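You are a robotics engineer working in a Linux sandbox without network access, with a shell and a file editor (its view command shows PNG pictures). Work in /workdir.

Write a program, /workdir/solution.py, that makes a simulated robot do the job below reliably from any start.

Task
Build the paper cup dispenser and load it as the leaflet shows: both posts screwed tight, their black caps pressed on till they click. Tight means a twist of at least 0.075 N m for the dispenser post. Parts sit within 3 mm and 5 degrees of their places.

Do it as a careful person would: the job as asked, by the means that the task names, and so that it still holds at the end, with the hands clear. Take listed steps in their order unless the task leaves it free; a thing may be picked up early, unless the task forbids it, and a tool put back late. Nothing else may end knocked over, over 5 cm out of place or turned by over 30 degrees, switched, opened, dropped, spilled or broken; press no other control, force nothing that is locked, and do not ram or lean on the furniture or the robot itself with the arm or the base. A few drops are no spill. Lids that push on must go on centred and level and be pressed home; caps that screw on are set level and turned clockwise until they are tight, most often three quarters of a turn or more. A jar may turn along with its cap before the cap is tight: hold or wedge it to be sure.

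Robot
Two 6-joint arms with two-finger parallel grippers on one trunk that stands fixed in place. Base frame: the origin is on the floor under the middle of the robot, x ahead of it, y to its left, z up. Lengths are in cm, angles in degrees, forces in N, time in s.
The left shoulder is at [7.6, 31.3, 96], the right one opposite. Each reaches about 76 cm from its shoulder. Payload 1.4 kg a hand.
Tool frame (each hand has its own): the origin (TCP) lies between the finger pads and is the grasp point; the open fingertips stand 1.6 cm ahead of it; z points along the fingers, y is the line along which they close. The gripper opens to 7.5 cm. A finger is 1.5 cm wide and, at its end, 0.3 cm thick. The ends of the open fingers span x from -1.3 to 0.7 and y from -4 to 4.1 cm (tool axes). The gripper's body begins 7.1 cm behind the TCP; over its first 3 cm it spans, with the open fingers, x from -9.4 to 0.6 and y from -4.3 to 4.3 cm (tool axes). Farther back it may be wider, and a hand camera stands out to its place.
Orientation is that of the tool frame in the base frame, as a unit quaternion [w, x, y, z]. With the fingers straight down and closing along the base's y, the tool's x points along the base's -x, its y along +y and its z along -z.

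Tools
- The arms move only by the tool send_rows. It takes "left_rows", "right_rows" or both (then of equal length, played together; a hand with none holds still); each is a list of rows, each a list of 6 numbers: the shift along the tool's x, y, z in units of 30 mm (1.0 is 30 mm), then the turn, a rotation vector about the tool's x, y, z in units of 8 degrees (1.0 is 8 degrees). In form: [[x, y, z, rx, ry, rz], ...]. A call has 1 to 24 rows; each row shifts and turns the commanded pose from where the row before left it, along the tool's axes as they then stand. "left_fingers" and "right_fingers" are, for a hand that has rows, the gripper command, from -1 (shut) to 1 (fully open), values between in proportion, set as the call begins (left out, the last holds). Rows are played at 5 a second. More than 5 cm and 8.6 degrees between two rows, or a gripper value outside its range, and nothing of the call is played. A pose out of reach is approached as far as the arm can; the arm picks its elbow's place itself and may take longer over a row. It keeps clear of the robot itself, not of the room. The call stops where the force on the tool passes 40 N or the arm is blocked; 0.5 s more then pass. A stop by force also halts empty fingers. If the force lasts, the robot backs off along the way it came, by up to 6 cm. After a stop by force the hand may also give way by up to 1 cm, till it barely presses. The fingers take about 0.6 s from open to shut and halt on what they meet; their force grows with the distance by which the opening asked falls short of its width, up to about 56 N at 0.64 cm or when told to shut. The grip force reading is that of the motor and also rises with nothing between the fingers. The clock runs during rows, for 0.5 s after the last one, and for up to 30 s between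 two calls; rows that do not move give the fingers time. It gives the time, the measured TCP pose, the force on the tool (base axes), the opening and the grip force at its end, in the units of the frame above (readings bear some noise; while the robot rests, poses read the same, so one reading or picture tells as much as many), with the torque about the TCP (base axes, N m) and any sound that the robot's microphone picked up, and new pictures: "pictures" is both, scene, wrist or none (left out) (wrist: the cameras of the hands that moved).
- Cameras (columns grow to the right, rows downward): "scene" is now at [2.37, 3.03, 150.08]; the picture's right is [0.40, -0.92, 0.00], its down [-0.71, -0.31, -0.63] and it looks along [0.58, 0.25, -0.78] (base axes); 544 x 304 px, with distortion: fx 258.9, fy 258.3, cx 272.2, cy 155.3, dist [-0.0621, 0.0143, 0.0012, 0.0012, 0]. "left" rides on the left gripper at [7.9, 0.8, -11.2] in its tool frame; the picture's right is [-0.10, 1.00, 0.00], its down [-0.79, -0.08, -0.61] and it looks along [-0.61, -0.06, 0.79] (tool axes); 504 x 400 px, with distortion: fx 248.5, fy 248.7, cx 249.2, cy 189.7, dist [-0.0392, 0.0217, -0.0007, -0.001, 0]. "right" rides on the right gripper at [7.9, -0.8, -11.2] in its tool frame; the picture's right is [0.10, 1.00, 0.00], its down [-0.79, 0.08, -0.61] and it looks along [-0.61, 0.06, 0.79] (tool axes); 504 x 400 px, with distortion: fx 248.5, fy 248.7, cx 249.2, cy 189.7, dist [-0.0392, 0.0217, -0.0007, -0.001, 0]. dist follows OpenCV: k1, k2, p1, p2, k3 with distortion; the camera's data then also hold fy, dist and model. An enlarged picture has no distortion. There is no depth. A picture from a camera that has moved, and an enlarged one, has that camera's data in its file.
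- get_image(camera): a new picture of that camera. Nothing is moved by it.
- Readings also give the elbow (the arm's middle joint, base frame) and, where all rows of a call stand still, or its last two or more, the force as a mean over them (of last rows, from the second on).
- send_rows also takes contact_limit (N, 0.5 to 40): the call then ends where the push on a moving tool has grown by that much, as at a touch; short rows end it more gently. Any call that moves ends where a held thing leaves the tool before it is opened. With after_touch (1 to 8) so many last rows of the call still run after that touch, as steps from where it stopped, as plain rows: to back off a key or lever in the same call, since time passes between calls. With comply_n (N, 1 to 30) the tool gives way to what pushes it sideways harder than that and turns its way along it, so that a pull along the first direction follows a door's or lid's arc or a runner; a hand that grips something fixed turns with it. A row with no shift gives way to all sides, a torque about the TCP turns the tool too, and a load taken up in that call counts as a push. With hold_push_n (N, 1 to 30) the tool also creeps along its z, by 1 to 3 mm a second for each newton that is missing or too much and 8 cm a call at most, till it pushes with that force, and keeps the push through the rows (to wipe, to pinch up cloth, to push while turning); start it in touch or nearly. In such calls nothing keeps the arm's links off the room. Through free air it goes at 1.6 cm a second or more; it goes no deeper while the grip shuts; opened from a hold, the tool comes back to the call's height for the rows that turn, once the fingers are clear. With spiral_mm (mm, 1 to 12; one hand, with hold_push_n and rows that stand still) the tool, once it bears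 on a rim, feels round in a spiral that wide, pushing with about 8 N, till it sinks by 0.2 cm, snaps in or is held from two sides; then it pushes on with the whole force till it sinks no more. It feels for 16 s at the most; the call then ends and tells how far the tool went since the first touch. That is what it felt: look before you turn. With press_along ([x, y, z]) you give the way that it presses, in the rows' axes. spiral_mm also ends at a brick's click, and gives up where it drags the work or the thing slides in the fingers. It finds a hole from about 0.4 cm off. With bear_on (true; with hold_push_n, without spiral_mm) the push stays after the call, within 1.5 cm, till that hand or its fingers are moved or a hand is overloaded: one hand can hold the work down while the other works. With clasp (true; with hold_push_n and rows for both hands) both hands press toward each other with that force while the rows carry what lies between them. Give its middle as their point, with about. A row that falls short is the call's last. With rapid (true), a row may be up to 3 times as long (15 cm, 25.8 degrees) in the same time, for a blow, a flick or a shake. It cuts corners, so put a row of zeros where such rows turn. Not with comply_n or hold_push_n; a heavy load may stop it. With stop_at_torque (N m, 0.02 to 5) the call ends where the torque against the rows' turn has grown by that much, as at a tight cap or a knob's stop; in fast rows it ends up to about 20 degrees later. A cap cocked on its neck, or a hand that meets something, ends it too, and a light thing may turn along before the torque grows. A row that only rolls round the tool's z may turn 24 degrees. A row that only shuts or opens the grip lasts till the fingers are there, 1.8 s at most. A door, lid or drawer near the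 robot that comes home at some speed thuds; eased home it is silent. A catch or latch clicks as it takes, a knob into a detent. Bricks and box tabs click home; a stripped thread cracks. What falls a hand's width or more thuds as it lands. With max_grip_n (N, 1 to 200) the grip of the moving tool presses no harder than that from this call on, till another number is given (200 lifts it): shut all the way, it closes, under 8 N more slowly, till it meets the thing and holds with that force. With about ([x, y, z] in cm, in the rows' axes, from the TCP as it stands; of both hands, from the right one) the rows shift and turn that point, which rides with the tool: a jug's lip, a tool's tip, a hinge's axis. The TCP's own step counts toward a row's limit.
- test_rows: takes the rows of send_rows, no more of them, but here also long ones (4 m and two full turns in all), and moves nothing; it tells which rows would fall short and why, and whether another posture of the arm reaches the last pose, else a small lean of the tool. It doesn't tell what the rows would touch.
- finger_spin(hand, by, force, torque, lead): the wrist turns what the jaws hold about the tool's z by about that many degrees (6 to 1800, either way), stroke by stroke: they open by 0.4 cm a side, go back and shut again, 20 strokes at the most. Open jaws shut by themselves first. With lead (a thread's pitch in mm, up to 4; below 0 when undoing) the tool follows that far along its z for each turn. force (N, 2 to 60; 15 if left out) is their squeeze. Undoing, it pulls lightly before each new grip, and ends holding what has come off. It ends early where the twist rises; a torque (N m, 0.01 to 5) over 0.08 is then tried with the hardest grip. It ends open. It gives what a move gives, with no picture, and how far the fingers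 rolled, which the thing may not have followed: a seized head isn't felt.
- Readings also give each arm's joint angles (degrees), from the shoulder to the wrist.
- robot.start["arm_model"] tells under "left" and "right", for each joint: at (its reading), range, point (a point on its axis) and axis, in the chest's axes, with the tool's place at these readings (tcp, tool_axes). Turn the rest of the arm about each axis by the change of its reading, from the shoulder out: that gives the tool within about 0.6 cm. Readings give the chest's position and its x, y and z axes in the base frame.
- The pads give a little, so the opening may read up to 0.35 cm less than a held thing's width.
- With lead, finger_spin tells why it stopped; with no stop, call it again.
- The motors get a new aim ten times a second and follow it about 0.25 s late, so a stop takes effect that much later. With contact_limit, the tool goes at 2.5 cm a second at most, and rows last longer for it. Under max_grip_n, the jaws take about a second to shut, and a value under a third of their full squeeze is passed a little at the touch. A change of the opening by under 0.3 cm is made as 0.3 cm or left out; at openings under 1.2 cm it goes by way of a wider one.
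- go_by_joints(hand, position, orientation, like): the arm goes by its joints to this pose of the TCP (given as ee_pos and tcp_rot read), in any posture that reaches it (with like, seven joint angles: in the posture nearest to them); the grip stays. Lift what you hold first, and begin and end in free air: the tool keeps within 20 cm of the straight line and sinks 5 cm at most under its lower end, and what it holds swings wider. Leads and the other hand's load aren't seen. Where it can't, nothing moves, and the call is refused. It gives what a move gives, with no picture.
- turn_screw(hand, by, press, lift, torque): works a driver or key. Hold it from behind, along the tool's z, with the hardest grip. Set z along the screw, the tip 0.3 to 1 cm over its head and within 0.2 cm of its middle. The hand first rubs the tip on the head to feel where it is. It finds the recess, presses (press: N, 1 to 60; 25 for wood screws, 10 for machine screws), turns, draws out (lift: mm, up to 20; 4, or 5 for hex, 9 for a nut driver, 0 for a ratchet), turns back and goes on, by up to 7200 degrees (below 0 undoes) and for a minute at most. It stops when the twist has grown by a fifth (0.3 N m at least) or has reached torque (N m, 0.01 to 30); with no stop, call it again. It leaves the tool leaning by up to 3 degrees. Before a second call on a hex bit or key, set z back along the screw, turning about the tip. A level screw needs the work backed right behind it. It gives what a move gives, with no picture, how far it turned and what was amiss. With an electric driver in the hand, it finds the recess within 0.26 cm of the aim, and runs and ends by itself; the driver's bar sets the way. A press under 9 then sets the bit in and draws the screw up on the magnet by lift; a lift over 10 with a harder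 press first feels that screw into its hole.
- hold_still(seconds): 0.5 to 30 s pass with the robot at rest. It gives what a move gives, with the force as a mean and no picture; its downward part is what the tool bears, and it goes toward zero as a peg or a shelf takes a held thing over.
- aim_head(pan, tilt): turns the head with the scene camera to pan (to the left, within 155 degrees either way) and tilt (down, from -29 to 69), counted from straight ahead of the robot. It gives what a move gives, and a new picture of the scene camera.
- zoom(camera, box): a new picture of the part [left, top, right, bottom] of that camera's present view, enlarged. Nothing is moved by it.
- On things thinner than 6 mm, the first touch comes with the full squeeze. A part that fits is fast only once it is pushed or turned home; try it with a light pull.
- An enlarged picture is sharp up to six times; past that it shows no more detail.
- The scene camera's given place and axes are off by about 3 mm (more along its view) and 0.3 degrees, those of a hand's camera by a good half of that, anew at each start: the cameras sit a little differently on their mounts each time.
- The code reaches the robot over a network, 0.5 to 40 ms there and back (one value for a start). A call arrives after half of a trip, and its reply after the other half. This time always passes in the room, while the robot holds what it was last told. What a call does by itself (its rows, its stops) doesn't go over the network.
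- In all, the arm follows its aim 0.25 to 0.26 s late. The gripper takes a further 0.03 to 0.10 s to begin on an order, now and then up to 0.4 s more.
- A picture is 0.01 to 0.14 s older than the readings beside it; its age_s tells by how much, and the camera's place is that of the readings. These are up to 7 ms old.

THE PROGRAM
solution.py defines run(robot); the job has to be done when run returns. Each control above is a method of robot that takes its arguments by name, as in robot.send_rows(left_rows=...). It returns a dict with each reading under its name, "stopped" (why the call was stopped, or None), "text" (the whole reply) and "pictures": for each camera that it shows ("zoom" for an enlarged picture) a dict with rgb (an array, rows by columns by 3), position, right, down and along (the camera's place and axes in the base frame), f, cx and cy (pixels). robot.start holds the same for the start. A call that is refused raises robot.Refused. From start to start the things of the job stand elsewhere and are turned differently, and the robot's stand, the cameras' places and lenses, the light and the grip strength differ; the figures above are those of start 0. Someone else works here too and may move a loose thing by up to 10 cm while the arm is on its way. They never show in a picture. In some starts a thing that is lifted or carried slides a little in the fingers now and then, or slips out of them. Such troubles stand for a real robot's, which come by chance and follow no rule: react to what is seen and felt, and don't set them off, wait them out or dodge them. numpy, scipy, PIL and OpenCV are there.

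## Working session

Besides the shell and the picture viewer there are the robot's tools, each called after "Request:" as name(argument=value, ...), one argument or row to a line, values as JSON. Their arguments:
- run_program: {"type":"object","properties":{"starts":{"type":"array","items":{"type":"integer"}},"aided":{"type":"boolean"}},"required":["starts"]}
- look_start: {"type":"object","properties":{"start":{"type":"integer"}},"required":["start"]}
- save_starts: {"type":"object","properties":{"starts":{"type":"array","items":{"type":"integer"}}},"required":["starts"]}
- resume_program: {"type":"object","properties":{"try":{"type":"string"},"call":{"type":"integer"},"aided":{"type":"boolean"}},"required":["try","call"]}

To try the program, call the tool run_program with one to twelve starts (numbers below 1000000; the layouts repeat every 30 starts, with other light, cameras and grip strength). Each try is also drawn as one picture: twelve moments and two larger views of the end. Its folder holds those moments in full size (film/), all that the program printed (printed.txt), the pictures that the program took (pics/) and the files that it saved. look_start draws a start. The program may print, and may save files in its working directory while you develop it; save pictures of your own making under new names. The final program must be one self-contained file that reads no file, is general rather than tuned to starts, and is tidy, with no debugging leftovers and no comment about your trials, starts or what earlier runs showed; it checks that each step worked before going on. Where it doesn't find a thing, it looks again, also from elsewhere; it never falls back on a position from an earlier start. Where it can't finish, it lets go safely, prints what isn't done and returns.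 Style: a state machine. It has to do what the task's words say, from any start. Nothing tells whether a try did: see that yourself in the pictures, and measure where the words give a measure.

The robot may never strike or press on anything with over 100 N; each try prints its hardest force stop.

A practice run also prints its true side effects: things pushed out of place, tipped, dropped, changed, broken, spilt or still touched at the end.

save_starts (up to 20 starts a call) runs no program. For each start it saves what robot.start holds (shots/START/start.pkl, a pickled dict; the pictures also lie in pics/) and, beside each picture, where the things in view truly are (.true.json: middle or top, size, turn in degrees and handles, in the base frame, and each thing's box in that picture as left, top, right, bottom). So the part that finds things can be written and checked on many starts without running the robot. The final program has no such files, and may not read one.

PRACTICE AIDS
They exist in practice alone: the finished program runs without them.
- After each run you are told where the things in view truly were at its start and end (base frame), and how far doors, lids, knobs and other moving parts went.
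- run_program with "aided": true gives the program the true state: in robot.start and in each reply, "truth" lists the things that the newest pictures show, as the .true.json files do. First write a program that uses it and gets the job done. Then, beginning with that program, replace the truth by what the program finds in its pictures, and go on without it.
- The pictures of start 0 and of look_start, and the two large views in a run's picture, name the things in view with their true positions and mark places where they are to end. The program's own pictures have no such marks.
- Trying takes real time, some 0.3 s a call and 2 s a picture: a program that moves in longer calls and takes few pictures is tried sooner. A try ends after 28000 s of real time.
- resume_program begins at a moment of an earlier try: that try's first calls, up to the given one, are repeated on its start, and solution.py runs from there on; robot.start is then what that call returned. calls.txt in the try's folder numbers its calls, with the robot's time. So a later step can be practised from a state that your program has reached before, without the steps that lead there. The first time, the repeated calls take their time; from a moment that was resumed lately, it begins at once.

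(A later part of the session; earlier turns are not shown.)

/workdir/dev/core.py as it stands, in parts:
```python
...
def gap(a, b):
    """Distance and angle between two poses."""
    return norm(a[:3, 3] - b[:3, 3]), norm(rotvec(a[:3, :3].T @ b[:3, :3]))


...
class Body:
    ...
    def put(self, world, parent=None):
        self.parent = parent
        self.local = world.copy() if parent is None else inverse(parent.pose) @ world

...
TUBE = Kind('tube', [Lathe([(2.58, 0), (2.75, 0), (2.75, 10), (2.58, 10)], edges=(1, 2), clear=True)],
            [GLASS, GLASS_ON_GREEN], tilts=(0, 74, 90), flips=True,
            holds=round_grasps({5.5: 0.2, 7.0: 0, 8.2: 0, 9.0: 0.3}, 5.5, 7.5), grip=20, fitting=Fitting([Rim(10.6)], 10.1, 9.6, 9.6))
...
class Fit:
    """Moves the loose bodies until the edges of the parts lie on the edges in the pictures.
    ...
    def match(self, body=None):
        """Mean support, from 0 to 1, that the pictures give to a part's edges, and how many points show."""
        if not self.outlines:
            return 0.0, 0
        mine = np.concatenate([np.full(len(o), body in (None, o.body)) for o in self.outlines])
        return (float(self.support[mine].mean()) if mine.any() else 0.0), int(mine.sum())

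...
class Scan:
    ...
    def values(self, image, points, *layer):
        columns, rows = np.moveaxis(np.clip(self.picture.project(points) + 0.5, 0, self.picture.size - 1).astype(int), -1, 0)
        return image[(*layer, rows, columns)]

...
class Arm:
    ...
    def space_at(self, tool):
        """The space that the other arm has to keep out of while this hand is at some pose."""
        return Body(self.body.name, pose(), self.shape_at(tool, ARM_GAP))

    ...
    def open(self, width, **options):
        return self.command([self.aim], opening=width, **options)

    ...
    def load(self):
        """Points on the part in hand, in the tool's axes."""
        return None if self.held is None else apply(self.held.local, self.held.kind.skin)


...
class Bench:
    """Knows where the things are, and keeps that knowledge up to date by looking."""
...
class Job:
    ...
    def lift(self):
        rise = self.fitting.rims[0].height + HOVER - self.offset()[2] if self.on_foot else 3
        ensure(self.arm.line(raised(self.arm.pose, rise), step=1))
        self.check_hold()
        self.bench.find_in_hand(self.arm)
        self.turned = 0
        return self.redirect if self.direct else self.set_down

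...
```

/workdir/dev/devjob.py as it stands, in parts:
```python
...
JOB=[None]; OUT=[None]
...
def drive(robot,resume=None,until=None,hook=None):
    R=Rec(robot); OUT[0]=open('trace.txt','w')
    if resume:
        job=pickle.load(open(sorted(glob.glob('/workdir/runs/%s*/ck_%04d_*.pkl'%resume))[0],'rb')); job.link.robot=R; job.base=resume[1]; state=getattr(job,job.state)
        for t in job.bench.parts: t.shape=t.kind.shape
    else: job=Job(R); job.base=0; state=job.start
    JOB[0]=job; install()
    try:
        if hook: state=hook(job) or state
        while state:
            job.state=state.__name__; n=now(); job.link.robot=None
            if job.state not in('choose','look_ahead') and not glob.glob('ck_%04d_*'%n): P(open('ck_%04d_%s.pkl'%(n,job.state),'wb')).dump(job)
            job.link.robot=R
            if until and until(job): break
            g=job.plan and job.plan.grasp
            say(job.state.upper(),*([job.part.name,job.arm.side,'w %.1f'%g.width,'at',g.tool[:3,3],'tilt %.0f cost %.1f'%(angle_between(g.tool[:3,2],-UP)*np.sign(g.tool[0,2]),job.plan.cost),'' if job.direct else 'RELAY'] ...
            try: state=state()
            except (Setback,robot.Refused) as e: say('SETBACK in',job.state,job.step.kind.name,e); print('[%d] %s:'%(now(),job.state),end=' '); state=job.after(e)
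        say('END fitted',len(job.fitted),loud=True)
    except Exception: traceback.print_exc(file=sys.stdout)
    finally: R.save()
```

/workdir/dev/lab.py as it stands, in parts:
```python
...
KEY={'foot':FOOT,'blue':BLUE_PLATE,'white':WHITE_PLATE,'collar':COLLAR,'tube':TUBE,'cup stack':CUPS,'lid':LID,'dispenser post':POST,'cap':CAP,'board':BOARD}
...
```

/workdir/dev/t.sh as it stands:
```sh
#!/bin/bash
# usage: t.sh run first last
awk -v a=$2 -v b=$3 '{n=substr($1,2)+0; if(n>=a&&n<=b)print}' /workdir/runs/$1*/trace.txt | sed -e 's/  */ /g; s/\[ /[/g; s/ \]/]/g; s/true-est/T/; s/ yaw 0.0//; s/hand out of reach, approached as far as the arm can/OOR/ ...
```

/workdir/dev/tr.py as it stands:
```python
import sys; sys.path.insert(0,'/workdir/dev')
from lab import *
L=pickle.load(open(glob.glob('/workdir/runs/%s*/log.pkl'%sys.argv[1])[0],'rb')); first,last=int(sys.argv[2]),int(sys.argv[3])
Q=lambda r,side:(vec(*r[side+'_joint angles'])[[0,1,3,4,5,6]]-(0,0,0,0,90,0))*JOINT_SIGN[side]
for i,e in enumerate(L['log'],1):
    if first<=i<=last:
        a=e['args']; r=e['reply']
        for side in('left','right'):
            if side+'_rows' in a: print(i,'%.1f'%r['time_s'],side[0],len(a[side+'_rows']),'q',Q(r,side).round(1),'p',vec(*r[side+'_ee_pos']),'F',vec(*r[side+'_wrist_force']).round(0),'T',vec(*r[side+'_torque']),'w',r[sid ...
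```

```bash
cd /workdir; python dev/sum.py 025; dev/t.sh 025_start143 480 500; python dev/tr.py 025_start143 488 498;  python dev/tr.py 025_start149 600 604
```

```text
== 025_start128
 F20:tube 0.23 [70.22 11.69 75.61] lean 89 true-est [0.58 0.11 0.09] tilt 90 z0 -1.1
46 post left 28 0.1 : A turned 2028 | seen 0.61 0.12 0.3 true tilt 0 z0 1.2
137 post right 28 0.1 : A turned 1468 | seen 0.53 0.45 0.3 true tilt 0 z0 1.2
265 blue plate left 28 0.8 : A A | seen 0.75 0.10 0.3 true tilt 0 z0 8.4
357 collar left -42 1.1 : A | seen 0.57 0.14 0.2 true tilt 0 z0 8.4
421 tube left -42 1.9 : slid436:1.76/11.2 A | seen 0.35 0.68 1.9 true tilt 166 z0 9.3 
    **491 in inspect tube the tube does not sit right**
500 tube left 28 0.3 : A | seen 0.36 0.20 0.6 true tilt 180 z0 9.6
561 white plate right 0 1.5 RELAY: slid574:2.00/4.2 S !575 ['stopped in row 1 (right hand): the held thing le 
    **575 in set_down white plate a move was stopped in row 1 (right hand): the held thing left the tool**
604 white plate right -14 1.8 RELAY: S
639 white plate left 28 2.1 : A | seen 0.53 0.16 0.2 true tilt 0 z0 17.6
720 cap right 63 2.3 : A p10 !774 snap p15 | seen 0.57 0.16 0.7 true tilt 0 z0 18.4
791 cap right -56 3.8 : A p10 !838 snap p15 | seen 0.70 0.15 0.2 true tilt 0 z0 18.4
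856 cups right 49 0.3 : A A | seen 0.38 0.17 0.7 true tilt 0 z0 5.4
962 lid right 35 0.6 : A p15 | seen 0.58 0.12 0.3 true tilt 0 z0 18.9 END 10 1238s 1025 calls
== 025_start143
 F20:tube 0.24 [51.88 18.62 78.82] lean 0 true-est [ 0.02 0.38 -0.02] tilt 0 z0 0.8
46 post left 28 0.1 : A turned 1892 | seen 0.53 0.18 0.1 true tilt 0 z0 1.2
134 post right 28 0.1 : A turned 1532 | seen 0.60 0.08 0.1 true tilt 0 z0 1.2
222 blue plate left 28 1.2 : A A | seen 0.73 0.08 0.4 true tilt 0 z0 8.4
299 collar left 7 0.8 : A | seen 0.61 0.13 0.1 true tilt 0 z0 8.4
371 tube left 14 0.1 : A | seen 0.42 0.14 0.4 true tilt 0 z0 9.6
429 white plate right 14 1.0 : A | seen 0.62 0.13 0.3 true tilt 0 z0 17.6
490 cap left -77 4.8 : !495 the arm would meet the robot's body; short by 0.7  !497 the arm would meet the robot's body; short by 0.8  !498 the arm would meet the robot's body; short by 0.6  
    **498 in pick cap the hand does not get to the cap**
512 cap left -77 5.0 : !517 the arm would meet the robot's body; short by 1.2  !519 the arm would meet the robot's body; short by 0.8  !520 the arm would meet the robot's body; short by 0.6  
    **520 in pick cap the hand does not get to the cap**
534 cap left -77 5.0 : !539 the arm would meet the robot's body; short by 1.2  !541 the arm would meet the robot's body; short by 0.9  !542 the arm would meet the robot's body; short by 0.6  
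    **542 in pick cap the hand does not get to the cap**
556 cap left -77 4.9 : !561 the arm would meet the robot's body; short by 0.7  !563 the arm would meet the robot's body; short by 0.8  !564 the arm would meet the robot's body; short by 0.6  
    **564 in pick cap the hand does not get to the cap** END 6 784s 564 calls
== 025_start144
 F20:board 0.67 [ 48.35 -13.64 73.39] lean 0 true-est [-1.05 49.84 0.51] tilt 0 z0 0.0 F20:tube 0.25 [55.29 35.89 78.77] lean 1 true-est [0.01 0.11 0.03] tilt 0 z0 0.8
43 cups left -98 2.6 RELAY: S
82 post left 28 0.1 : A turned 1536 | seen 0.60 0.06 0.3 true tilt 0 z0 1.2
167 post right 28 0.1 : A turned 1476 | seen 0.58 0.08 0.1 true tilt 0 z0 1.2
265 blue plate left 14 1.0 : A A | seen 0.74 0.06 0.5 true tilt 0 z0 8.4
357 collar left 7 0.8 : A w0.8 w1.3 w1.8 | seen 0.57 0.09 0.0 true tilt 0 z0 8.4
424 tube left 14 0.1 : A | seen 0.43 0.24 0.4 true tilt 0 z0 9.6
489 white plate left 42 2.2 : A | seen 0.59 0.14 0.2 true tilt 0 z0 17.6
557 cap left 14 0.4 : A !603 snap p10 | seen 0.67 0.16 0.5 true tilt 0 z0 18.4
620 cap left 21 0.4 : A !670 snap p10 | seen 0.69 0.17 0.5 true tilt 0 z0 18.4
687 cups right 77 1.0 : A A | seen 0.46 0.13 0.7 true tilt 0 z0 5.4
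775 lid left 21 0.4 : A p15 | seen 0.57 0.21 0.2 true tilt 0 z0 18.9 END 10 1039s 836 calls
== 025_start149
 F20:board 0.56 [47.66 -8.22 73.38] lean 0 true-est [ 1.74 49.12 0.52] tilt 0 z0 0.0
46 post left 28 0.1 : A turned 1512 | seen 0.63 0.10 0.3 true tilt 0 z0 1.2
142 post right 35 0.2 : A turned 1564 | seen 0.59 0.08 0.2 true tilt 0 z0 1.2
242 blue plate left 28 1.2 : A A | seen 0.72 0.08 0.8 true tilt 0 z0 8.4
320 collar left 14 1.1 : A | seen 0.60 0.12 0.1 true tilt 0 z0 8.4
384 tube left 28 0.2 : A | seen 0.40 0.11 0.8 true tilt 0 z0 9.6
449 white plate left 28 1.5 : A | seen 0.53 0.15 0.3 true tilt 0 z0 17.6
529 cap left 14 0.4 : A !585 snap p10 | seen 0.68 0.20 0.7 true tilt 0 z0 18.4
602 cap left -63 3.5 : !604 the arm would meet the robot's body; short by 1.4  
    **604 in pick cap the left arm did not get there**
615 cap left -63 3.7 : !617 the arm would meet the robot's body; short by 1.6  
    **617 in pick cap the left arm did not get there**
628 cap left -63 4.2 : !630 the arm would meet the robot's body; short by 1.7  
    **630 in pick cap the left arm did not get there**
641 cap left -63 4.0 : !643 the arm would meet the robot's body; short by 1.1  
    **643 in pick cap the left arm did not get there** END 7 871s 643 calls
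[484 721s] check board 0.77 board 0.65 foot 0.65 lid 0.65 cups 0.55 cap 0.44 cap 0.29
[484 721s] LOOK_AHEAD
[484 721s] CHOOSE
[487 721s] best_of cap 0.43 from first 0.07 2.5 T [0.45 0.23 -0.14] tilt 87 z0 -0.3
[487 721s] look ['s6', 'l6', 'r6'] all 0.58 foot 0.00/0 moved [0. 0.01 0.] 0.0 T [0.46 0.35 1.14] tilt 0 z0 0.0
[490 721s] best_of cap 0.53 from first 0.04 0.7 T [0.52 0.41 -0.11] tilt 0 z0 0.8
[490 721s] look ['s6', 'l6', 'r6'] all 0.59 foot 0.00/0 moved [0.01 -0. -0.] 0.0 T [0.46 0.35 1.14] tilt 0 z0 0.0
[490 721s] PICK cap left w 1.7 at [1.2 0. 1.12] tilt -77 cost 4.8 
[494 731s] look ['l1', 'l6'] all 0.51 cap 0.46/170 moved [0.03 -0.01 -0.03] 0.9 T [0.46 0.26 -0.16] tilt 87 z0 -0.3
[495 732s] ! ["left OOR: row 2 (row 2: the arm would meet the robot's body; short by 0.7 cm and 0.0 degrees)"]
[496 732s] look ['l5'] all 0.43 cap 0.43/146 moved [0. 0. -0.01] 0.0 T [0.46 0.25 -0.15] tilt 87 z0 -0.3
[497 733s] ! ["left OOR: row 1 (row 1: the arm would meet the robot's body; short by 0.8 cm and 0.0 degrees)"]
[498 734s] ! ["left OOR: row 1 (row 1: the arm would meet the robot's body; short by 0.6 cm and 0.0 degrees)"]
[498 734s] settle False miss [0.44 0.13 -2.43] lag [0.19 0.62 0.35 -0.2 0.3 -0.3]
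[498 734s] SETBACK in pick cap the hand does not get to the cap
[498 734s] RECOVER
[498 734s] REVIEW
491 727.2 l 1 q [ 50.1  -7.  106.3  72.9 -36.7 -79.8] p [ 27.85  46.05 100.95] F [ 0. -2. -1.] T [ 0.04 -0.03  0.02] w 3.65 {'fingers': -0.013333333333333308}
492 730.8 l 15 q [-11.3   2.6 148.3  15.7   2.7  19.7] p [27.36 25.02 79.53] F [1. 1. 2.] T [-0.07  0.07 -0.03] w 3.65 {}
495 732.1 l 2 q [-11.1   8.  148.8   9.9   2.7  19. ] p [27.81 25.03 77.59] F [-1. -1.  1.] T [-0.01  0.03  0.  ] w 3.65 {} left hand out of reach, approached as far as the arm can: row 2 (row 2: the arm would meet
497 732.9 l 3 q [-11.1   8.  148.8   9.9   2.7  19. ] p [27.8  25.03 77.59] F [ 0. -0.  1.] T [-0.02  0.    0.02] w 3.65 {} left hand out of reach, approached as far as the arm can: row 1 (row 1: the arm would meet
498 733.7 l 2 q [-11.1   8.  148.8   9.9   2.7  19. ] p [27.8  25.03 77.59] F [-0. -1.  2.] T [0.   0.07 0.01] w 3.65 {} left hand out of reach, approached as far as the arm can: row 1 (row 1: the arm would meet
603 825.4 l 1 q [ 46.5  -8.5 107.6  72.2 -34.3 -75.3] p [ 27.95  44.59 100.71] F [1. 0. 0.] T [ 0.05 -0.01  0.01] w 3.7 {'fingers': -0.013333333333333308}
604 830.2 l 21 q [-53.5  29.1 114.1  20.1  20.8  49.6] p [31.13  0.63 79.13] F [-2.  2.  2.] T [0. 0. 0.] w 3.7 {} left hand out of reach, approached as far as the arm can: row 21 (row 21: the arm would me
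```

View /workdir/runs/025_start143/film.png

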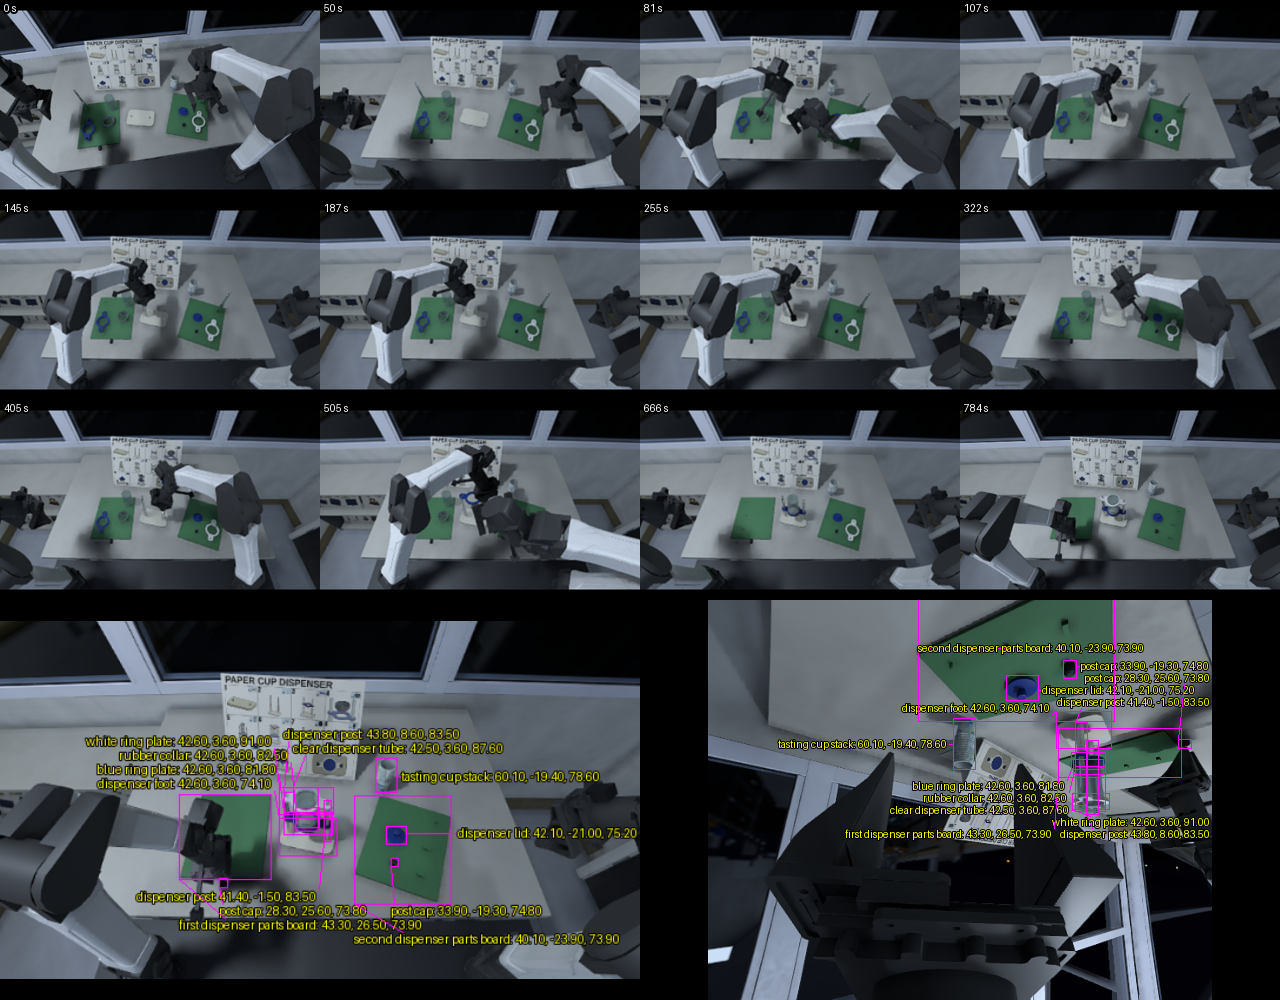

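```bash
cd /workdir; dev/t.sh 025_start128 222 250 170;  dev/t.sh 025_start128 418 500 200
```

```text
[223 452s] settle False off [0. -0. 1.5] lean 0.3 miss [0.53 0.32 0.35] lag [0.17 -0.96 -0.03 -1.67 0.23 0.3]
[224 457s] ! ['stopped in row 13 (right hand): the torque grew by the amount asked; the commanded pose is now the measured one']
[226 460s] settle True off [0. -0. 1.5] lean 0.3 miss [-0.03 0.07 0.01] lag [0.19 0.32 0.73 -0.66 0.23 -0.3]
[230 473s] settle False off [0. -0. 1.5] lean 0.3 miss [-0.01 0.22 0.18] lag [0.19 -1.08 0.19 -1.28 0.21 -0.16]
[231 476s] ! ['stopped in row 10 (right hand): the torque grew by the amount asked; the commanded pose is now the measured one']
[233 479s] settle True off [0. -0. 1.5] lean 0.3 miss [0.03 0.04 0.34] lag [0.19 -0.44 1.26 -0.68 0.14 0.17]
[237 491s] settle False off [0. -0. 1.5] lean 0.3 miss [0.32 0.29 0.18] lag [0.19 -1.32 0.75 -1.77 0.06 -0.1]
[241 503s] settle False off [0. -0. 1.5] lean 0.3 miss [0.34 0.26 0.32] lag [0.19 -0.87 -0.19 -1.2 0.16 0.2]
[245 515s] settle False off [0. -0. 1.5] lean 0.3 miss [0.35 0.28 0.49] lag [0.19 -1.22 -0.02 -1.38 0.23 0.3]
[246 518s] ! ['stopped in row 9 (right hand): the torque grew by the amount asked; the commanded pose is now the measured one']
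[248 521s] settle True off [0. -0. 1.5] lean 0.3 miss [-0.08 0.12 0.05] lag [0.19 0.36 0.57 -0.5 0.13 -0.3]
[249 523s] ! ['stopped in row 7 (right hand): the torque grew by the amount asked; the commanded pose is now the measured one']
[249 523s] RELEASE turned 1468
[418 670s] check board 0.70 board 0.63 foot 0.57 lid 0.57 white plate 0.62 cups 0.47 cap 0.36 cap 0.33 tube 0.22
[418 670s] LOOK_AHEAD
[418 670s] CHOOSE
[421 670s] best_of tube 0.35 from first 0.03 0.3 T [0.85 0.17 0.14] tilt 90 z0 -1.1
[421 670s] look ['s6', 'l6', 'r6'] all 0.65 foot 0.62/39 moved [-0.02 -0. 0.] 0.0 T [0.96 0.04 1.13] tilt 0 z0 0.0
[421 670s] PICK tube left w 5.5 at [0. 0. 8.2] tilt -42 cost 1.9 
[425 677s] look ['l1', 'l3'] all 0.64 tube 0.51/356 moved [-0.03 0.01 0.04] 0.4 T [0.92 0.17 0.1] tilt 90 z0 -1.1
[427 678s] look ['l3'] all 0.60 tube 0.53/287 moved [0.01 -0.01 -0.01] 0.1 T [0.91 0.18 0.12] tilt 90 z0 -1.1
[433 684s] settle False miss [-0.16 0.01 -0.02] lag [-0.13 -0.82 0.48 -0.2 0.02 0.3]
[434 686s] LIFT opening 5.38
[436 687s] best_of tube 0.51 from first 1.76 11.2 T [-0.51 1.27 -0.88] tilt 91 z0 1.0
[436 687s] look ['l2'] all 0.52 tube 0.50/224 moved [-0. -0.01 -0.16] 0.9 off [-2. -23.7 4.7] lean 77.0 T [-0.46 1.34 -0.75] tilt 91 z0 1.0
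[436 687s] REDIRECT
[436 687s] CARRY tube left w 5.5 at [-1.95 0.32 9.59] tilt -30 cost 1.9 
[438 693s] best_of tube 0.59 from first 0.02 2.4 T [0.54 -0.88 1.54] tilt 168 z0 13.2
[438 693s] look ['l3'] all 0.58 tube 0.67/282 moved [0.05 0.15 -0.02] 0.3 off [0.27 -0.18 12.38] lean 3.1 T [0.47 -1.01 1.55] tilt 168 z0 13.2
[440 693s] look ['l1', 's4'] all 0.57 tube 0.48/134 moved [0.01 -0. -0.02] 0.1 off [0.27 -0.19 12.36] lean 3.1 T [0.46 -1.01 1.57] tilt 168 z0 13.2
[442 693s] look ['l4', 's6'] all 0.56 tube 0.52/433 moved [0. -0.01 0.01] 0.3 off [0.27 -0.18 12.37] lean 3.1 T [0.45 -1.02 1.56] tilt 168 z0 13.2
[444 699s] look ['r1'] all 0.52 tube 0.19/33 moved [-0. 0. 0.01] 0.0 off [0.26 -0.14 12.39] lean 3.1 T [0.49 -1. 1.55] tilt 168 z0 13.2
[444 699s] ALIGN
[447 700s] look ['l4', 'r5'] all 0.52 tube 0.44/511 moved [-0.07 -0.13 -0.02] 1.1 off [-0.15 0.16 11.63] lean 1.2 T [0.28 -0.97 1.61] tilt 169 z0 12.7
[453 706s] settle False off [-0.01 -0.03 10.94] lean 0.9 miss [-0.03 0. 0.01] lag [0.12 0.43 -0.6 0.27 -0.17 0.3]
[455 706s] look ['l4', 'r5'] all 0.48 tube 0.39/504 moved [0.06 0.03 -0.15] 1.1 off [-0.01 -0.1 10.79] lean 1.9 T [0.28 -1.08 1.74] tilt 169 z0 12.0
[461 712s] settle False off [0.02 0.09 10.97] lean 1.2 miss [0.09 0.01 -0.02] lag [-0.07 0.62 -0.57 -0.18 -0.15 0.22]
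[463 712s] look ['l4', 'r5'] all 0.48 tube 0.38/502 moved [0.08 0.06 0.14] 0.9 off [0.05 -0. 11.1] lean 1.2 T [0.25 -1.18 1.63] tilt 168 z0 12.1
[466 716s] settle True off [-0.01 -0. 10.94] lean 0.8 miss [-0.01 0.01 0.01] lag [-0.11 0.51 -0.62 0.08 0.06 0.3]
[466 716s] INSERT
[473 722s] feed True off [-0.02 0.13 10.] lean 1.0 miss [0.11 0.06 -0.] lag [0.37 0.87 -0.4 -0.26 -0.58 -0.25]
[473 722s] feed True off [-0.02 0.13 10.] lean 1.0 miss [0.11 0.06 -0.] lag [0.37 0.87 -0.4 -0.26 -0.58 -0.25]
[475 722s] look ['l4', 'r4'] all 0.48 tube 0.37/381 moved [-0.07 -0.05 0.08] 0.7 off [-0.04 0.21 10.08] lean 0.7 T [0.39 -1.27 1.45] tilt 166 z0 10.9
[475 722s] SLIDE
[476 724s] feed True off [0.09 0.29 9.72] lean 0.8 miss [0.3 0.01 0.28] lag [0.37 0.76 -0.16 -0.21 -0.41 0.25]
[477 724s] feed True off [-0.06 0.35 9.39] lean 0.6 miss [0.31 0.17 0.01] lag [0.34 0.84 0.09 -0.42 0.07 0.14]
[477 724s] RELEASE turned 0
[479 727s] INSPECT
[482 727s] look ['s6', 'l3', 'r3'] all 0.53 foot 0.70/90 moved [0.01 -0.02 -0.] 0.1 off [0. 0. 9.6] lean 0.4 T [0.95 0.06 1.13] tilt 0 z0 0.0
[482 727s] best_of tube 0.35 from first 0.68 1.9 T [0.57 0.92 -0.11] tilt 166 z0 9.3
[482 727s] look ['s6', 'l3', 'r3'] all 0.50 tube 0.38/384 moved [0.02 -0.01 -0.] 0.9 off [-0.1 -0.2 10.24] lean 0.6 T [0.5 0.99 -0.11] tilt 166 z0 9.3
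[487 736s] look ['s6', 'l2', 'r3'] all 0.55 foot 0.00/0 moved [-0.02 0.01 -0.] 0.2 off [0. -0. 9.6] lean 0.4 T [0.96 0.05 1.13] tilt 0 z0 0.0
[487 736s] best_of tube 0.18 from first 1.09 1.4 T [0.66 1.01 -0.55] tilt 166 z0 9.3
[491 740s] look ['s6', 'l2', 'r2'] all 0.52 foot 0.49/32 moved [-0. 0.01 -0.] 0.1 off [0. -0. 9.6] lean 0.4 T [0.96 0.04 1.13] tilt 0 z0 0.0
[491 740s] best_of tube 0.26 from first 0.49 8.6 T [0.91 0.14 0.13] tilt 166 z0 9.3
[491 740s] look ['s6', 'l2', 'r2'] all 0.49 tube 0.34/397 moved [-0. -0.13 0.26] 3.6 off [0. -0.06 10.31] lean 11.8 T [0.93 -0.04 -0.08] tilt 166 z0 9.3
[491 740s] SETBACK in inspect tube the tube does not sit right
[491 740s] RECOVER
[491 740s] REVIEW
[500 750s] check board 0.71 board 0.63 foot 0.52 lid 0.59 white plate 0.62 cups 0.45 cap 0.35 cap 0.34
[500 750s] LOOK_AHEAD
[500 750s] CHOOSE
[500 750s] PICK tube left w 5.5 at [0. 0. 7.] tilt 28 cost 0.3 
```

```bash
cd /workdir; python dev/view.py 025_start128 427 436 438 442 447 482
```

```text
(no output)
```

View /workdir/m.png

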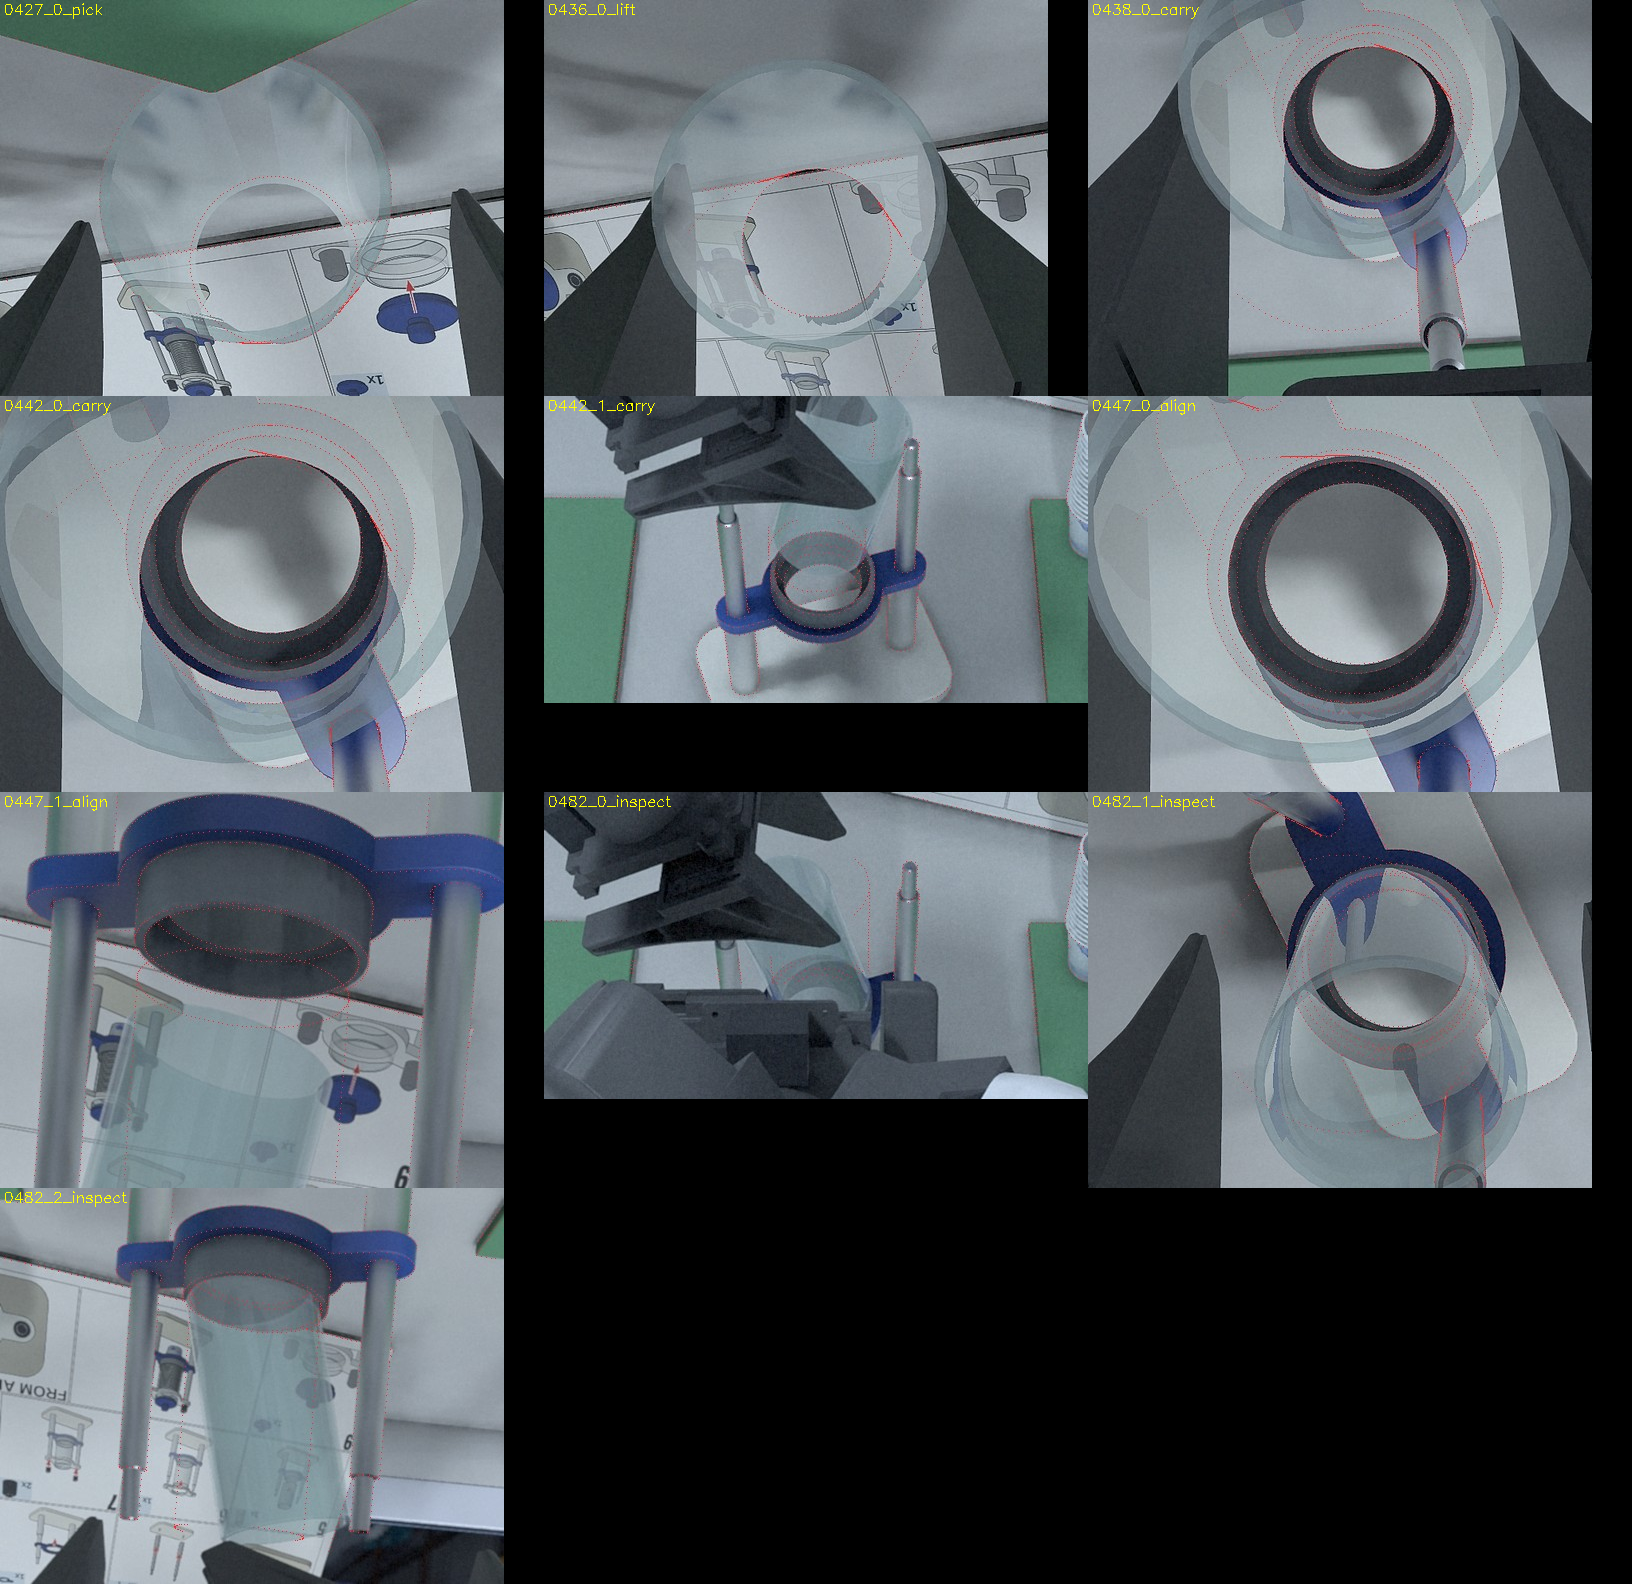

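```bash
cd /workdir; cat dev/replay.py; ls runs/025_start128 | grep -v shot | tr '\n' ' ' | cut -c1-1500; ls runs/025_start128/pics | head -5; ls runs/025_start128/pics | wc -l; sed -n 430,440p runs/025_start128/calls.txt | cut -c1-150; du -sh runs; df -h /workdir | tail -1
```

```text
import sys; sys.path.insert(0,'/workdir/dev')
from lab import *
KINDS={k.name:k for k in KEY.values()}
def looks(run):
    L=pickle.load(open(glob.glob('/workdir/runs/%s*/log.pkl'%run)[0],'rb'))['log']
    for i,e in enumerate(L):
        if 'fit' not in e: continue
        n=len(e['fit']); pics=[]
        for k,(cam,things,hands) in enumerate(e['fit']):
            z=L[i-n+1+k]; bl=[]
            for s,(T,op) in hands.items(): bl+=[Body('h',T,PALM)]+[Body('f',T@pose((0,sg*op/2,0)),FSH[sg]) for sg in(-1,1)]
            p=Picture(z['reply']['pictures']['zoom'],Body(z['args']['camera'],cam),bl); p.truth=z['reply'].get('truth'); pics.append(p)
        yield i+1,pics,[Part(KINDS[n],T) for n,T in things if n in KINDS],hands
FSH={sg:finger_shape(sg) for sg in(-1,1)}
calls.txt ck_0001_start.pkl ck_0020_calibrate.pkl ck_0034_review.pkl ck_0046_pick.pkl ck_0054_lift.pkl ck_0056_redirect.pkl ck_0064_align.pkl ck_0074_insert.pkl ck_0081_screw.pkl ck_0121_release.pkl ck_0123_inspect.pkl ck_0126_review.pkl ck_0137_pick.pkl ck_0150_lift.pkl ck_0152_redirect.pkl ck_0160_align.pkl ck_0182_insert.pkl ck_0191_screw.pkl ck_0249_release.pkl ck_0251_inspect.pkl ck_0254_review.pkl ck_0265_pick.pkl ck_0278_lift.pkl ck_0280_redirect.pkl ck_0288_align.pkl ck_0300_insert.pkl ck_0307_align.pkl ck_0324_insert.pkl ck_0334_slide.pkl ck_0340_release.pkl ck_0342_inspect.pkl ck_0345_review.pkl ck_0357_pick.pkl ck_0365_lift.pkl ck_0367_redirect.pkl ck_0375_align.pkl ck_0395_insert.pkl ck_0401_slide.pkl ck_0404_release.pkl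 ck_0406_inspect.pkl ck_0409_review.pkl ck_0421_pick.pkl ck_0434_lift.pkl ck_0436_redirect.pkl ck_0444_align.pkl ck_0466_insert.pkl ck_0475_slide.pkl ck_0477_release.pkl ck_0479_inspect.pkl ck_0491_recover.pkl ck_0500_pick.pkl ck_0513_lift.pkl ck_0515_redirect.pkl ck_0523_align.pkl ck_0531_insert.pkl ck_0542_slide.pkl ck_0544_release.pkl ck_0546_inspect.pkl ck_0549_review.pkl ck_0561_pick.pkl ck_0572_lift.pkl ck_0574_set_down.pkl ck_0575_recover.pkl ck_0576_review.pkl ck_0604_pick.pkl ck_0616_lift.pkl ck_0618_set_down.pkl ck_0628_review.pkl ck_0639_pick.pkl ck_0651_lift.pkl ck_0653_redirect.pkl ck_0661_align.pkl ck_0686_insert.pkl ck_0697_slide.pkl ck_0700_release.pkl ck_0702_inspect.pkl ck_0705_review.pkl ck_0720_pick.pkl ck_0733_lift.pkl ck_0735_
000_left.json
000_left.png
000_right.json
000_right.png
000_scene.json
830
430 680.9 s send_rows
431 681.8 s send_rows
432 682.8 s send_rows
433 683.7 s send_rows
434 685.8 s send_rows
435 687.0 s send_rows
436 687.0 s zoom
437 692.8 s send_rows
438 692.8 s zoom
439 693.5 s zoom
440 693.5 s zoom
3.9G	runs
/dev/vda        252G  5.6G   76G   7% /
```

```bash
cd /workdir; ls runs/025_start128/pics | sed -n 7,16p; ls runs/025_start128/pics | tail -4; cat runs/025_start128/pics/$(ls runs/025_start128/pics | sed -n 11p) | head -c 600; grep -c zoom runs/025_start128/calls.txt
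```

```text
001_scene.json
001_scene.png
004_zoom.json
004_zoom.png
005_zoom.json
005_zoom.png
006_zoom.json
006_zoom.png
007_zoom.json
007_zoom.png
993_zoom.json
993_zoom.png
999_zoom.json
999_zoom.png
{"position": [17.42, 52.74, 105.37], "right": [0.6048, 0.7946, 0.0552], "down": [0.1959, -0.2155, 0.9567], "along": [0.7719, -0.5677, -0.2861], "f": 241.9, "cx": 248.4, "cy": 187.0, "age_s": 0.027}411
```

```bash
cd /workdir; cat > dev/rp.py <<'E'
"""offline replay of a logged run from a checkpoint"""
from devjob import *
import __main__,devjob
class Replay:
    class Refused(Exception): pass
    def __init__(s,run,n):
        s.dir=glob.glob('/workdir/runs/%s*'%run)[0]; s.L=pickle.load(open(s.dir+'/log.pkl','rb'))['log']; s.n=n; s.truth=None
    def reply(s,n):
        e=s.L[n-1]; r=dict(e['reply']); s.truth=r.get('truth') or s.truth
        r['pictures']={c:{**p,'rgb':cv2.imread('%s/pics/%03d_%s.png'%(s.dir,n,c))[...,::-1].copy()} for c,p in r['pictures'].items()}
        return r
    def __getattr__(s,name):
        def f(**k):
            s.n+=1; e=s.L[s.n-1]; assert e['name']==name and e['args'].get('camera')==k.get('camera'),(s.n,e['name'],name); return s.reply(s.n)
        return f
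def cks(run,state): return [int(f.split('/ck_')[1][:4]) for f in sorted(glob.glob('/workdir/runs/%s*/ck_*_%s.pkl'%(run,state)))]
_L={}
def ck(run,n):
    j=pickle.load(open(sorted(glob.glob('/workdir/runs/%s*/ck_%04d_*.pkl'%(run,n)))[0],'rb'))
    if run not in _L: _L.clear(); _L[run]=Replay(run,n)
    j.link.robot=_L[run]; j.link.robot.n=n
    for t in j.bench.parts: t.shape=t.kind.shape
    for a in j.arms.values():
        if not hasattr(a,'space'): a.space=a.space_at(a.pose); a.fell_short=False
    if not hasattr(j.planner,'random'): j.planner.random,j.planner.unrest=np.random.default_rng(0),0
    JOB[0]=j; return j
def true_axis(part):
    R=JOB[0].link.robot; ts=[t for t in R.truth if [v for a,v in KEY.items() if a in t['name']][-1:]==[part.kind]]
    if not ts: return None
    t=min(ts,key=lambda t:norm(t['centre']-part.middle)); return np.array(t['centre']),t['tilt']
E
cat > dev/t14.py <<'E'
from rp import *
import core
def verbose(self,pictures,part,starts,spread):
    res=[]
    for st in starts:
        part.put(st,part.parent); F=Fit(pictures,[part],[part],spread(part),self.things); res.append((*F.match(),*gap(starts[0],part.pose)))
    part.put(starts[0],part.parent); r=np.array(res); print('   first %.2f/%d %.2f %.1f'%tuple(r[0]),'| others',*['%.2f/%d %.1f %.0f;'%tuple(x) for x in sorted(r[1:],key=lambda x:-x[0]) if x[2]>0.4 or x[3]>4][:3]); return r[0,0]
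Bench.best_of=verbose
for edges in ((1,2),(0,1,2,3)):
  TUBE.shape[0].rings=TUBE.shape[0].profile[list(edges)]; print(edges)
  for run in sorted(os.listdir('runs')):
    if run[:3] in('023','025'):
        for n in cks(run,'lift'):
            j=ck(run,n)
            if j.part.kind is TUBE: print(run,n,end=''); j.lift()
E
OMP_NUM_THREADS=1 python dev/t14.py
```

```text
(1, 2)
023_start107 366[ WARN:0@1.179] global loadsave.cpp:275 findDecoder imread_('/workdir/runs/023_start107/pics/368_zoom.png'): can't open/read file: check file path/integrity
Traceback (most recent call last):
  File "/workdir/dev/t14.py", line 15, in <module>
    if j.part.kind is TUBE: print(run,n,end=''); j.lift()
                                                 ~~~~~~^^
  File "/workdir/dev/core.py", line 2064, in lift
    self.bench.find_in_hand(self.arm)
    ~~~~~~~~~~~~~~~~~~~~~~~^^^^^^^^^^
  File "/workdir/dev/core.py", line 1783, in find_in_hand
    pictures = self.pictures((arm.side, part.corners()))
  File "/workdir/dev/core.py", line 1686, in pictures
    return [self.link.picture(*view) for view in views]
            ~~~~~~~~~~~~~~~~~^^^^^^^
  File "/workdir/dev/core.py", line 1361, in picture
    data = self.zoom(name, middle, full * np.clip((span / full).max(), 1 / 6, 1), full)
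  File "/workdir/dev/core.py", line 1356, in zoom
    return self.call('zoom', camera=name, box=np.r_[middle - size / 2, middle + size / 2].tolist())['pictures']['zoom']
           ~~~~~~~~~^^^^^^^^^^^^^^^^^^^^^^^^^^^^^^^^^^^^^^^^^^^^^^^^^^^^^^^^^^^^^^^^^^^^^^^^^^^^^^^
  File "/workdir/dev/core.py", line 1324, in call
    reply = getattr(self.robot, name)(**arguments)
  File "/workdir/dev/rp.py", line 14, in f
    s.n+=1; e=s.L[s.n-1]; assert e['name']==name and e['args'].get('camera')==k.get('camera'),(s.n,e['name'],name); return s.reply(s.n)
                                                                                                                           ~~~~~~~^^^^^
  File "/workdir/dev/rp.py", line 10, in reply
    r['pictures']={c:{**p,'rgb':cv2.imread('%s/pics/%03d_%s.png'%(s.dir,n,c))[...,::-1].copy()} for c,p in r['pictures'].items()}
                                ~~~~~~~~~~~~~~~~~~~~~~~~~~~~~~~~~~~~~~~~~~~~~^^^^^^^^^^
TypeError: 'NoneType' object is not subscriptable
```

```bash
cd /workdir; for d in runs/02[2345]*; do echo $d $(ls $d/pics 2>/dev/null | wc -l); done; ls runs/023_start107/pics | sed -n 300,310p; sed -i "s/run\[:3\] in('023','025')/run[:3] in('025',)/" dev/t14.py; OMP_NUM_THREADS=1 python dev/t14.py
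```

```text
runs/022_start62 60
runs/022_start63 66
runs/022_start64 66
runs/022_start65 66
runs/022_start66 60
runs/022_start68 66
runs/022_start69 60
runs/022_start70 60
runs/022_start71 66
runs/022_start78 66
runs/022_start84 66
runs/022_start89 66
runs/023_start107 698
runs/023_start110 920
runs/023_start111 746
runs/023_start91 704
runs/024_start91 8
runs/025_start128 830
runs/025_start143 532
runs/025_start144 696
runs/025_start149 558
393_zoom.png
394_zoom.json
394_zoom.png
395_zoom.json
395_zoom.png
396_zoom.json
396_zoom.png
397_zoom.json
397_zoom.png
398_zoom.json
398_zoom.png
(1, 2)
025_start128 434[ WARN:0@1.155] global loadsave.cpp:275 findDecoder imread_('/workdir/runs/025_start128/pics/436_zoom.png'): can't open/read file: check file path/integrity
Traceback (most recent call last):
  File "/workdir/dev/t14.py", line 15, in <module>
    if j.part.kind is TUBE: print(run,n,end=''); j.lift()
                                                 ~~~~~~^^
  File "/workdir/dev/core.py", line 2064, in lift
    self.bench.find_in_hand(self.arm)
    ~~~~~~~~~~~~~~~~~~~~~~~^^^^^^^^^^
  File "/workdir/dev/core.py", line 1783, in find_in_hand
    pictures = self.pictures((arm.side, part.corners()))
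  File "/workdir/dev/core.py", line 1686, in pictures
    return [self.link.picture(*view) for view in views]
            ~~~~~~~~~~~~~~~~~^^^^^^^
  File "/workdir/dev/core.py", line 1361, in picture
    data = self.zoom(name, middle, full * np.clip((span / full).max(), 1 / 6, 1), full)
  File "/workdir/dev/core.py", line 1356, in zoom
    return self.call('zoom', camera=name, box=np.r_[middle - size / 2, middle + size / 2].tolist())['pictures']['zoom']
           ~~~~~~~~~^^^^^^^^^^^^^^^^^^^^^^^^^^^^^^^^^^^^^^^^^^^^^^^^^^^^^^^^^^^^^^^^^^^^^^^^^^^^^^^
  File "/workdir/dev/core.py", line 1324, in call
    reply = getattr(self.robot, name)(**arguments)
  File "/workdir/dev/rp.py", line 14, in f
    s.n+=1; e=s.L[s.n-1]; assert e['name']==name and e['args'].get('camera')==k.get('camera'),(s.n,e['name'],name); return s.reply(s.n)
                                                                                                                           ~~~~~~~^^^^^
  File "/workdir/dev/rp.py", line 10, in reply
    r['pictures']={c:{**p,'rgb':cv2.imread('%s/pics/%03d_%s.png'%(s.dir,n,c))[...,::-1].copy()} for c,p in r['pictures'].items()}
                                ~~~~~~~~~~~~~~~~~~~~~~~~~~~~~~~~~~~~~~~~~~~~~^^^^^^^^^^
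TypeError: 'NoneType' object is not subscriptable
```

```bash
cd /workdir; python - <<'E'
s=open('/workdir/dev/rp.py').read()
s=s.replace("s.n=n; s.truth=None\n","s.n=n; s.truth=None\n        fs=sorted(glob.glob(s.dir+'/pics/*_zoom.png'),key=lambda f:int(f.split('/')[-1].split('_')[0])); ns=[k+1 for k,e in enumerate(s.L) if e['name']=='zoom']; assert len(fs)==len(ns),(len(fs),len(ns)); s.files=dict(zip(ns,fs))\n")
s=s.replace("cv2.imread('%s/pics/%03d_%s.png'%(s.dir,n,c))","cv2.imread(s.files[n])")
open('/workdir/dev/rp.py','w').write(s)
E
sed -i "s/run\[:3\] in('025',)/run[:3] in('023','025')/" dev/t14.py; OMP_NUM_THREADS=1 python dev/t14.py 2>&1 | tail -30
```

```text
(1, 2)
023_start107 366   first 0.41/172 0.09 1.2 | others 0.34/152 1.9 5; 0.29/167 1.6 18; 0.27/152 0.3 13;
023_start110 850   first 0.44/167 0.29 2.7 | others 0.39/178 2.2 6; 0.38/135 1.3 6; 0.37/153 1.6 2;
023_start111 392   first 0.46/166 0.13 3.9 | others 0.30/175 1.9 5; 0.30/153 0.6 7; 0.25/183 0.8 1;
023_start91 424   first 0.58/184 0.10 0.5 | others 0.45/167 0.5 3; 0.39/160 0.3 6; 0.28/194 2.0 15;
025_start128 434   first 0.42/179 0.67 3.1 | others 0.58/219 1.8 11; 0.54/265 1.1 4; 0.47/290 1.1 6;
025_start128 513   first 0.46/149 0.17 0.8 | others 0.38/170 0.8 0; 0.37/145 0.1 4; 0.34/161 1.2 2;
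025_start143 379   first 0.42/176 0.19 0.4 | others 0.36/169 0.4 1; 0.36/172 0.4 1; 0.27/209 2.3 20;
025_start144 432   first 0.57/174 0.12 0.6 | others 0.36/156 0.5 5; 0.34/178 0.5 2; 0.32/169 1.7 5;
025_start149 395   first 0.48/166 0.10 1.0 | others 0.37/155 1.1 2; 0.33/163 0.2 7; 0.33/163 0.7 4;
(0, 1, 2, 3)
023_start107 366   first 0.37/284 0.07 0.4 | others 0.28/284 1.7 18; 0.25/261 0.3 14; 0.20/294 1.4 7;
023_start110 850   first 0.48/282 0.11 1.3 | others 0.38/297 2.2 6; 0.34/250 1.3 6; 0.33/257 0.9 8;
023_start111 392   first 0.35/290 0.07 2.1 | others 0.31/279 0.1 5; 0.22/295 0.8 5; 0.21/293 1.7 6;
023_start91 424   first 0.47/305 0.10 0.3 | others 0.23/315 1.7 9; 0.19/318 1.4 13; 0.14/312 2.7 23;
025_start128 434   first 0.39/344 0.21 0.5 | others 0.37/422 1.1 4; 0.36/357 1.3 10; 0.35/464 1.1 6;
025_start128 513   first 0.40/270 0.17 1.4 | others 0.32/276 1.2 5; 0.29/287 0.5 3; 0.29/165 2.0 2;
025_start143 379   first 0.31/297 0.18 0.4 | others 0.27/286 0.2 4; 0.21/276 0.5 5; 0.21/323 0.8 7;
025_start144 432   first 0.42/290 0.12 0.2 | others 0.27/284 1.1 4; 0.26/324 1.1 9; 0.25/289 0.5 5;
025_start149 395   first 0.46/285 0.12 1.5 | others 0.31/275 0.2 7; 0.30/286 0.8 4; 0.25/269 1.0 3;
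```

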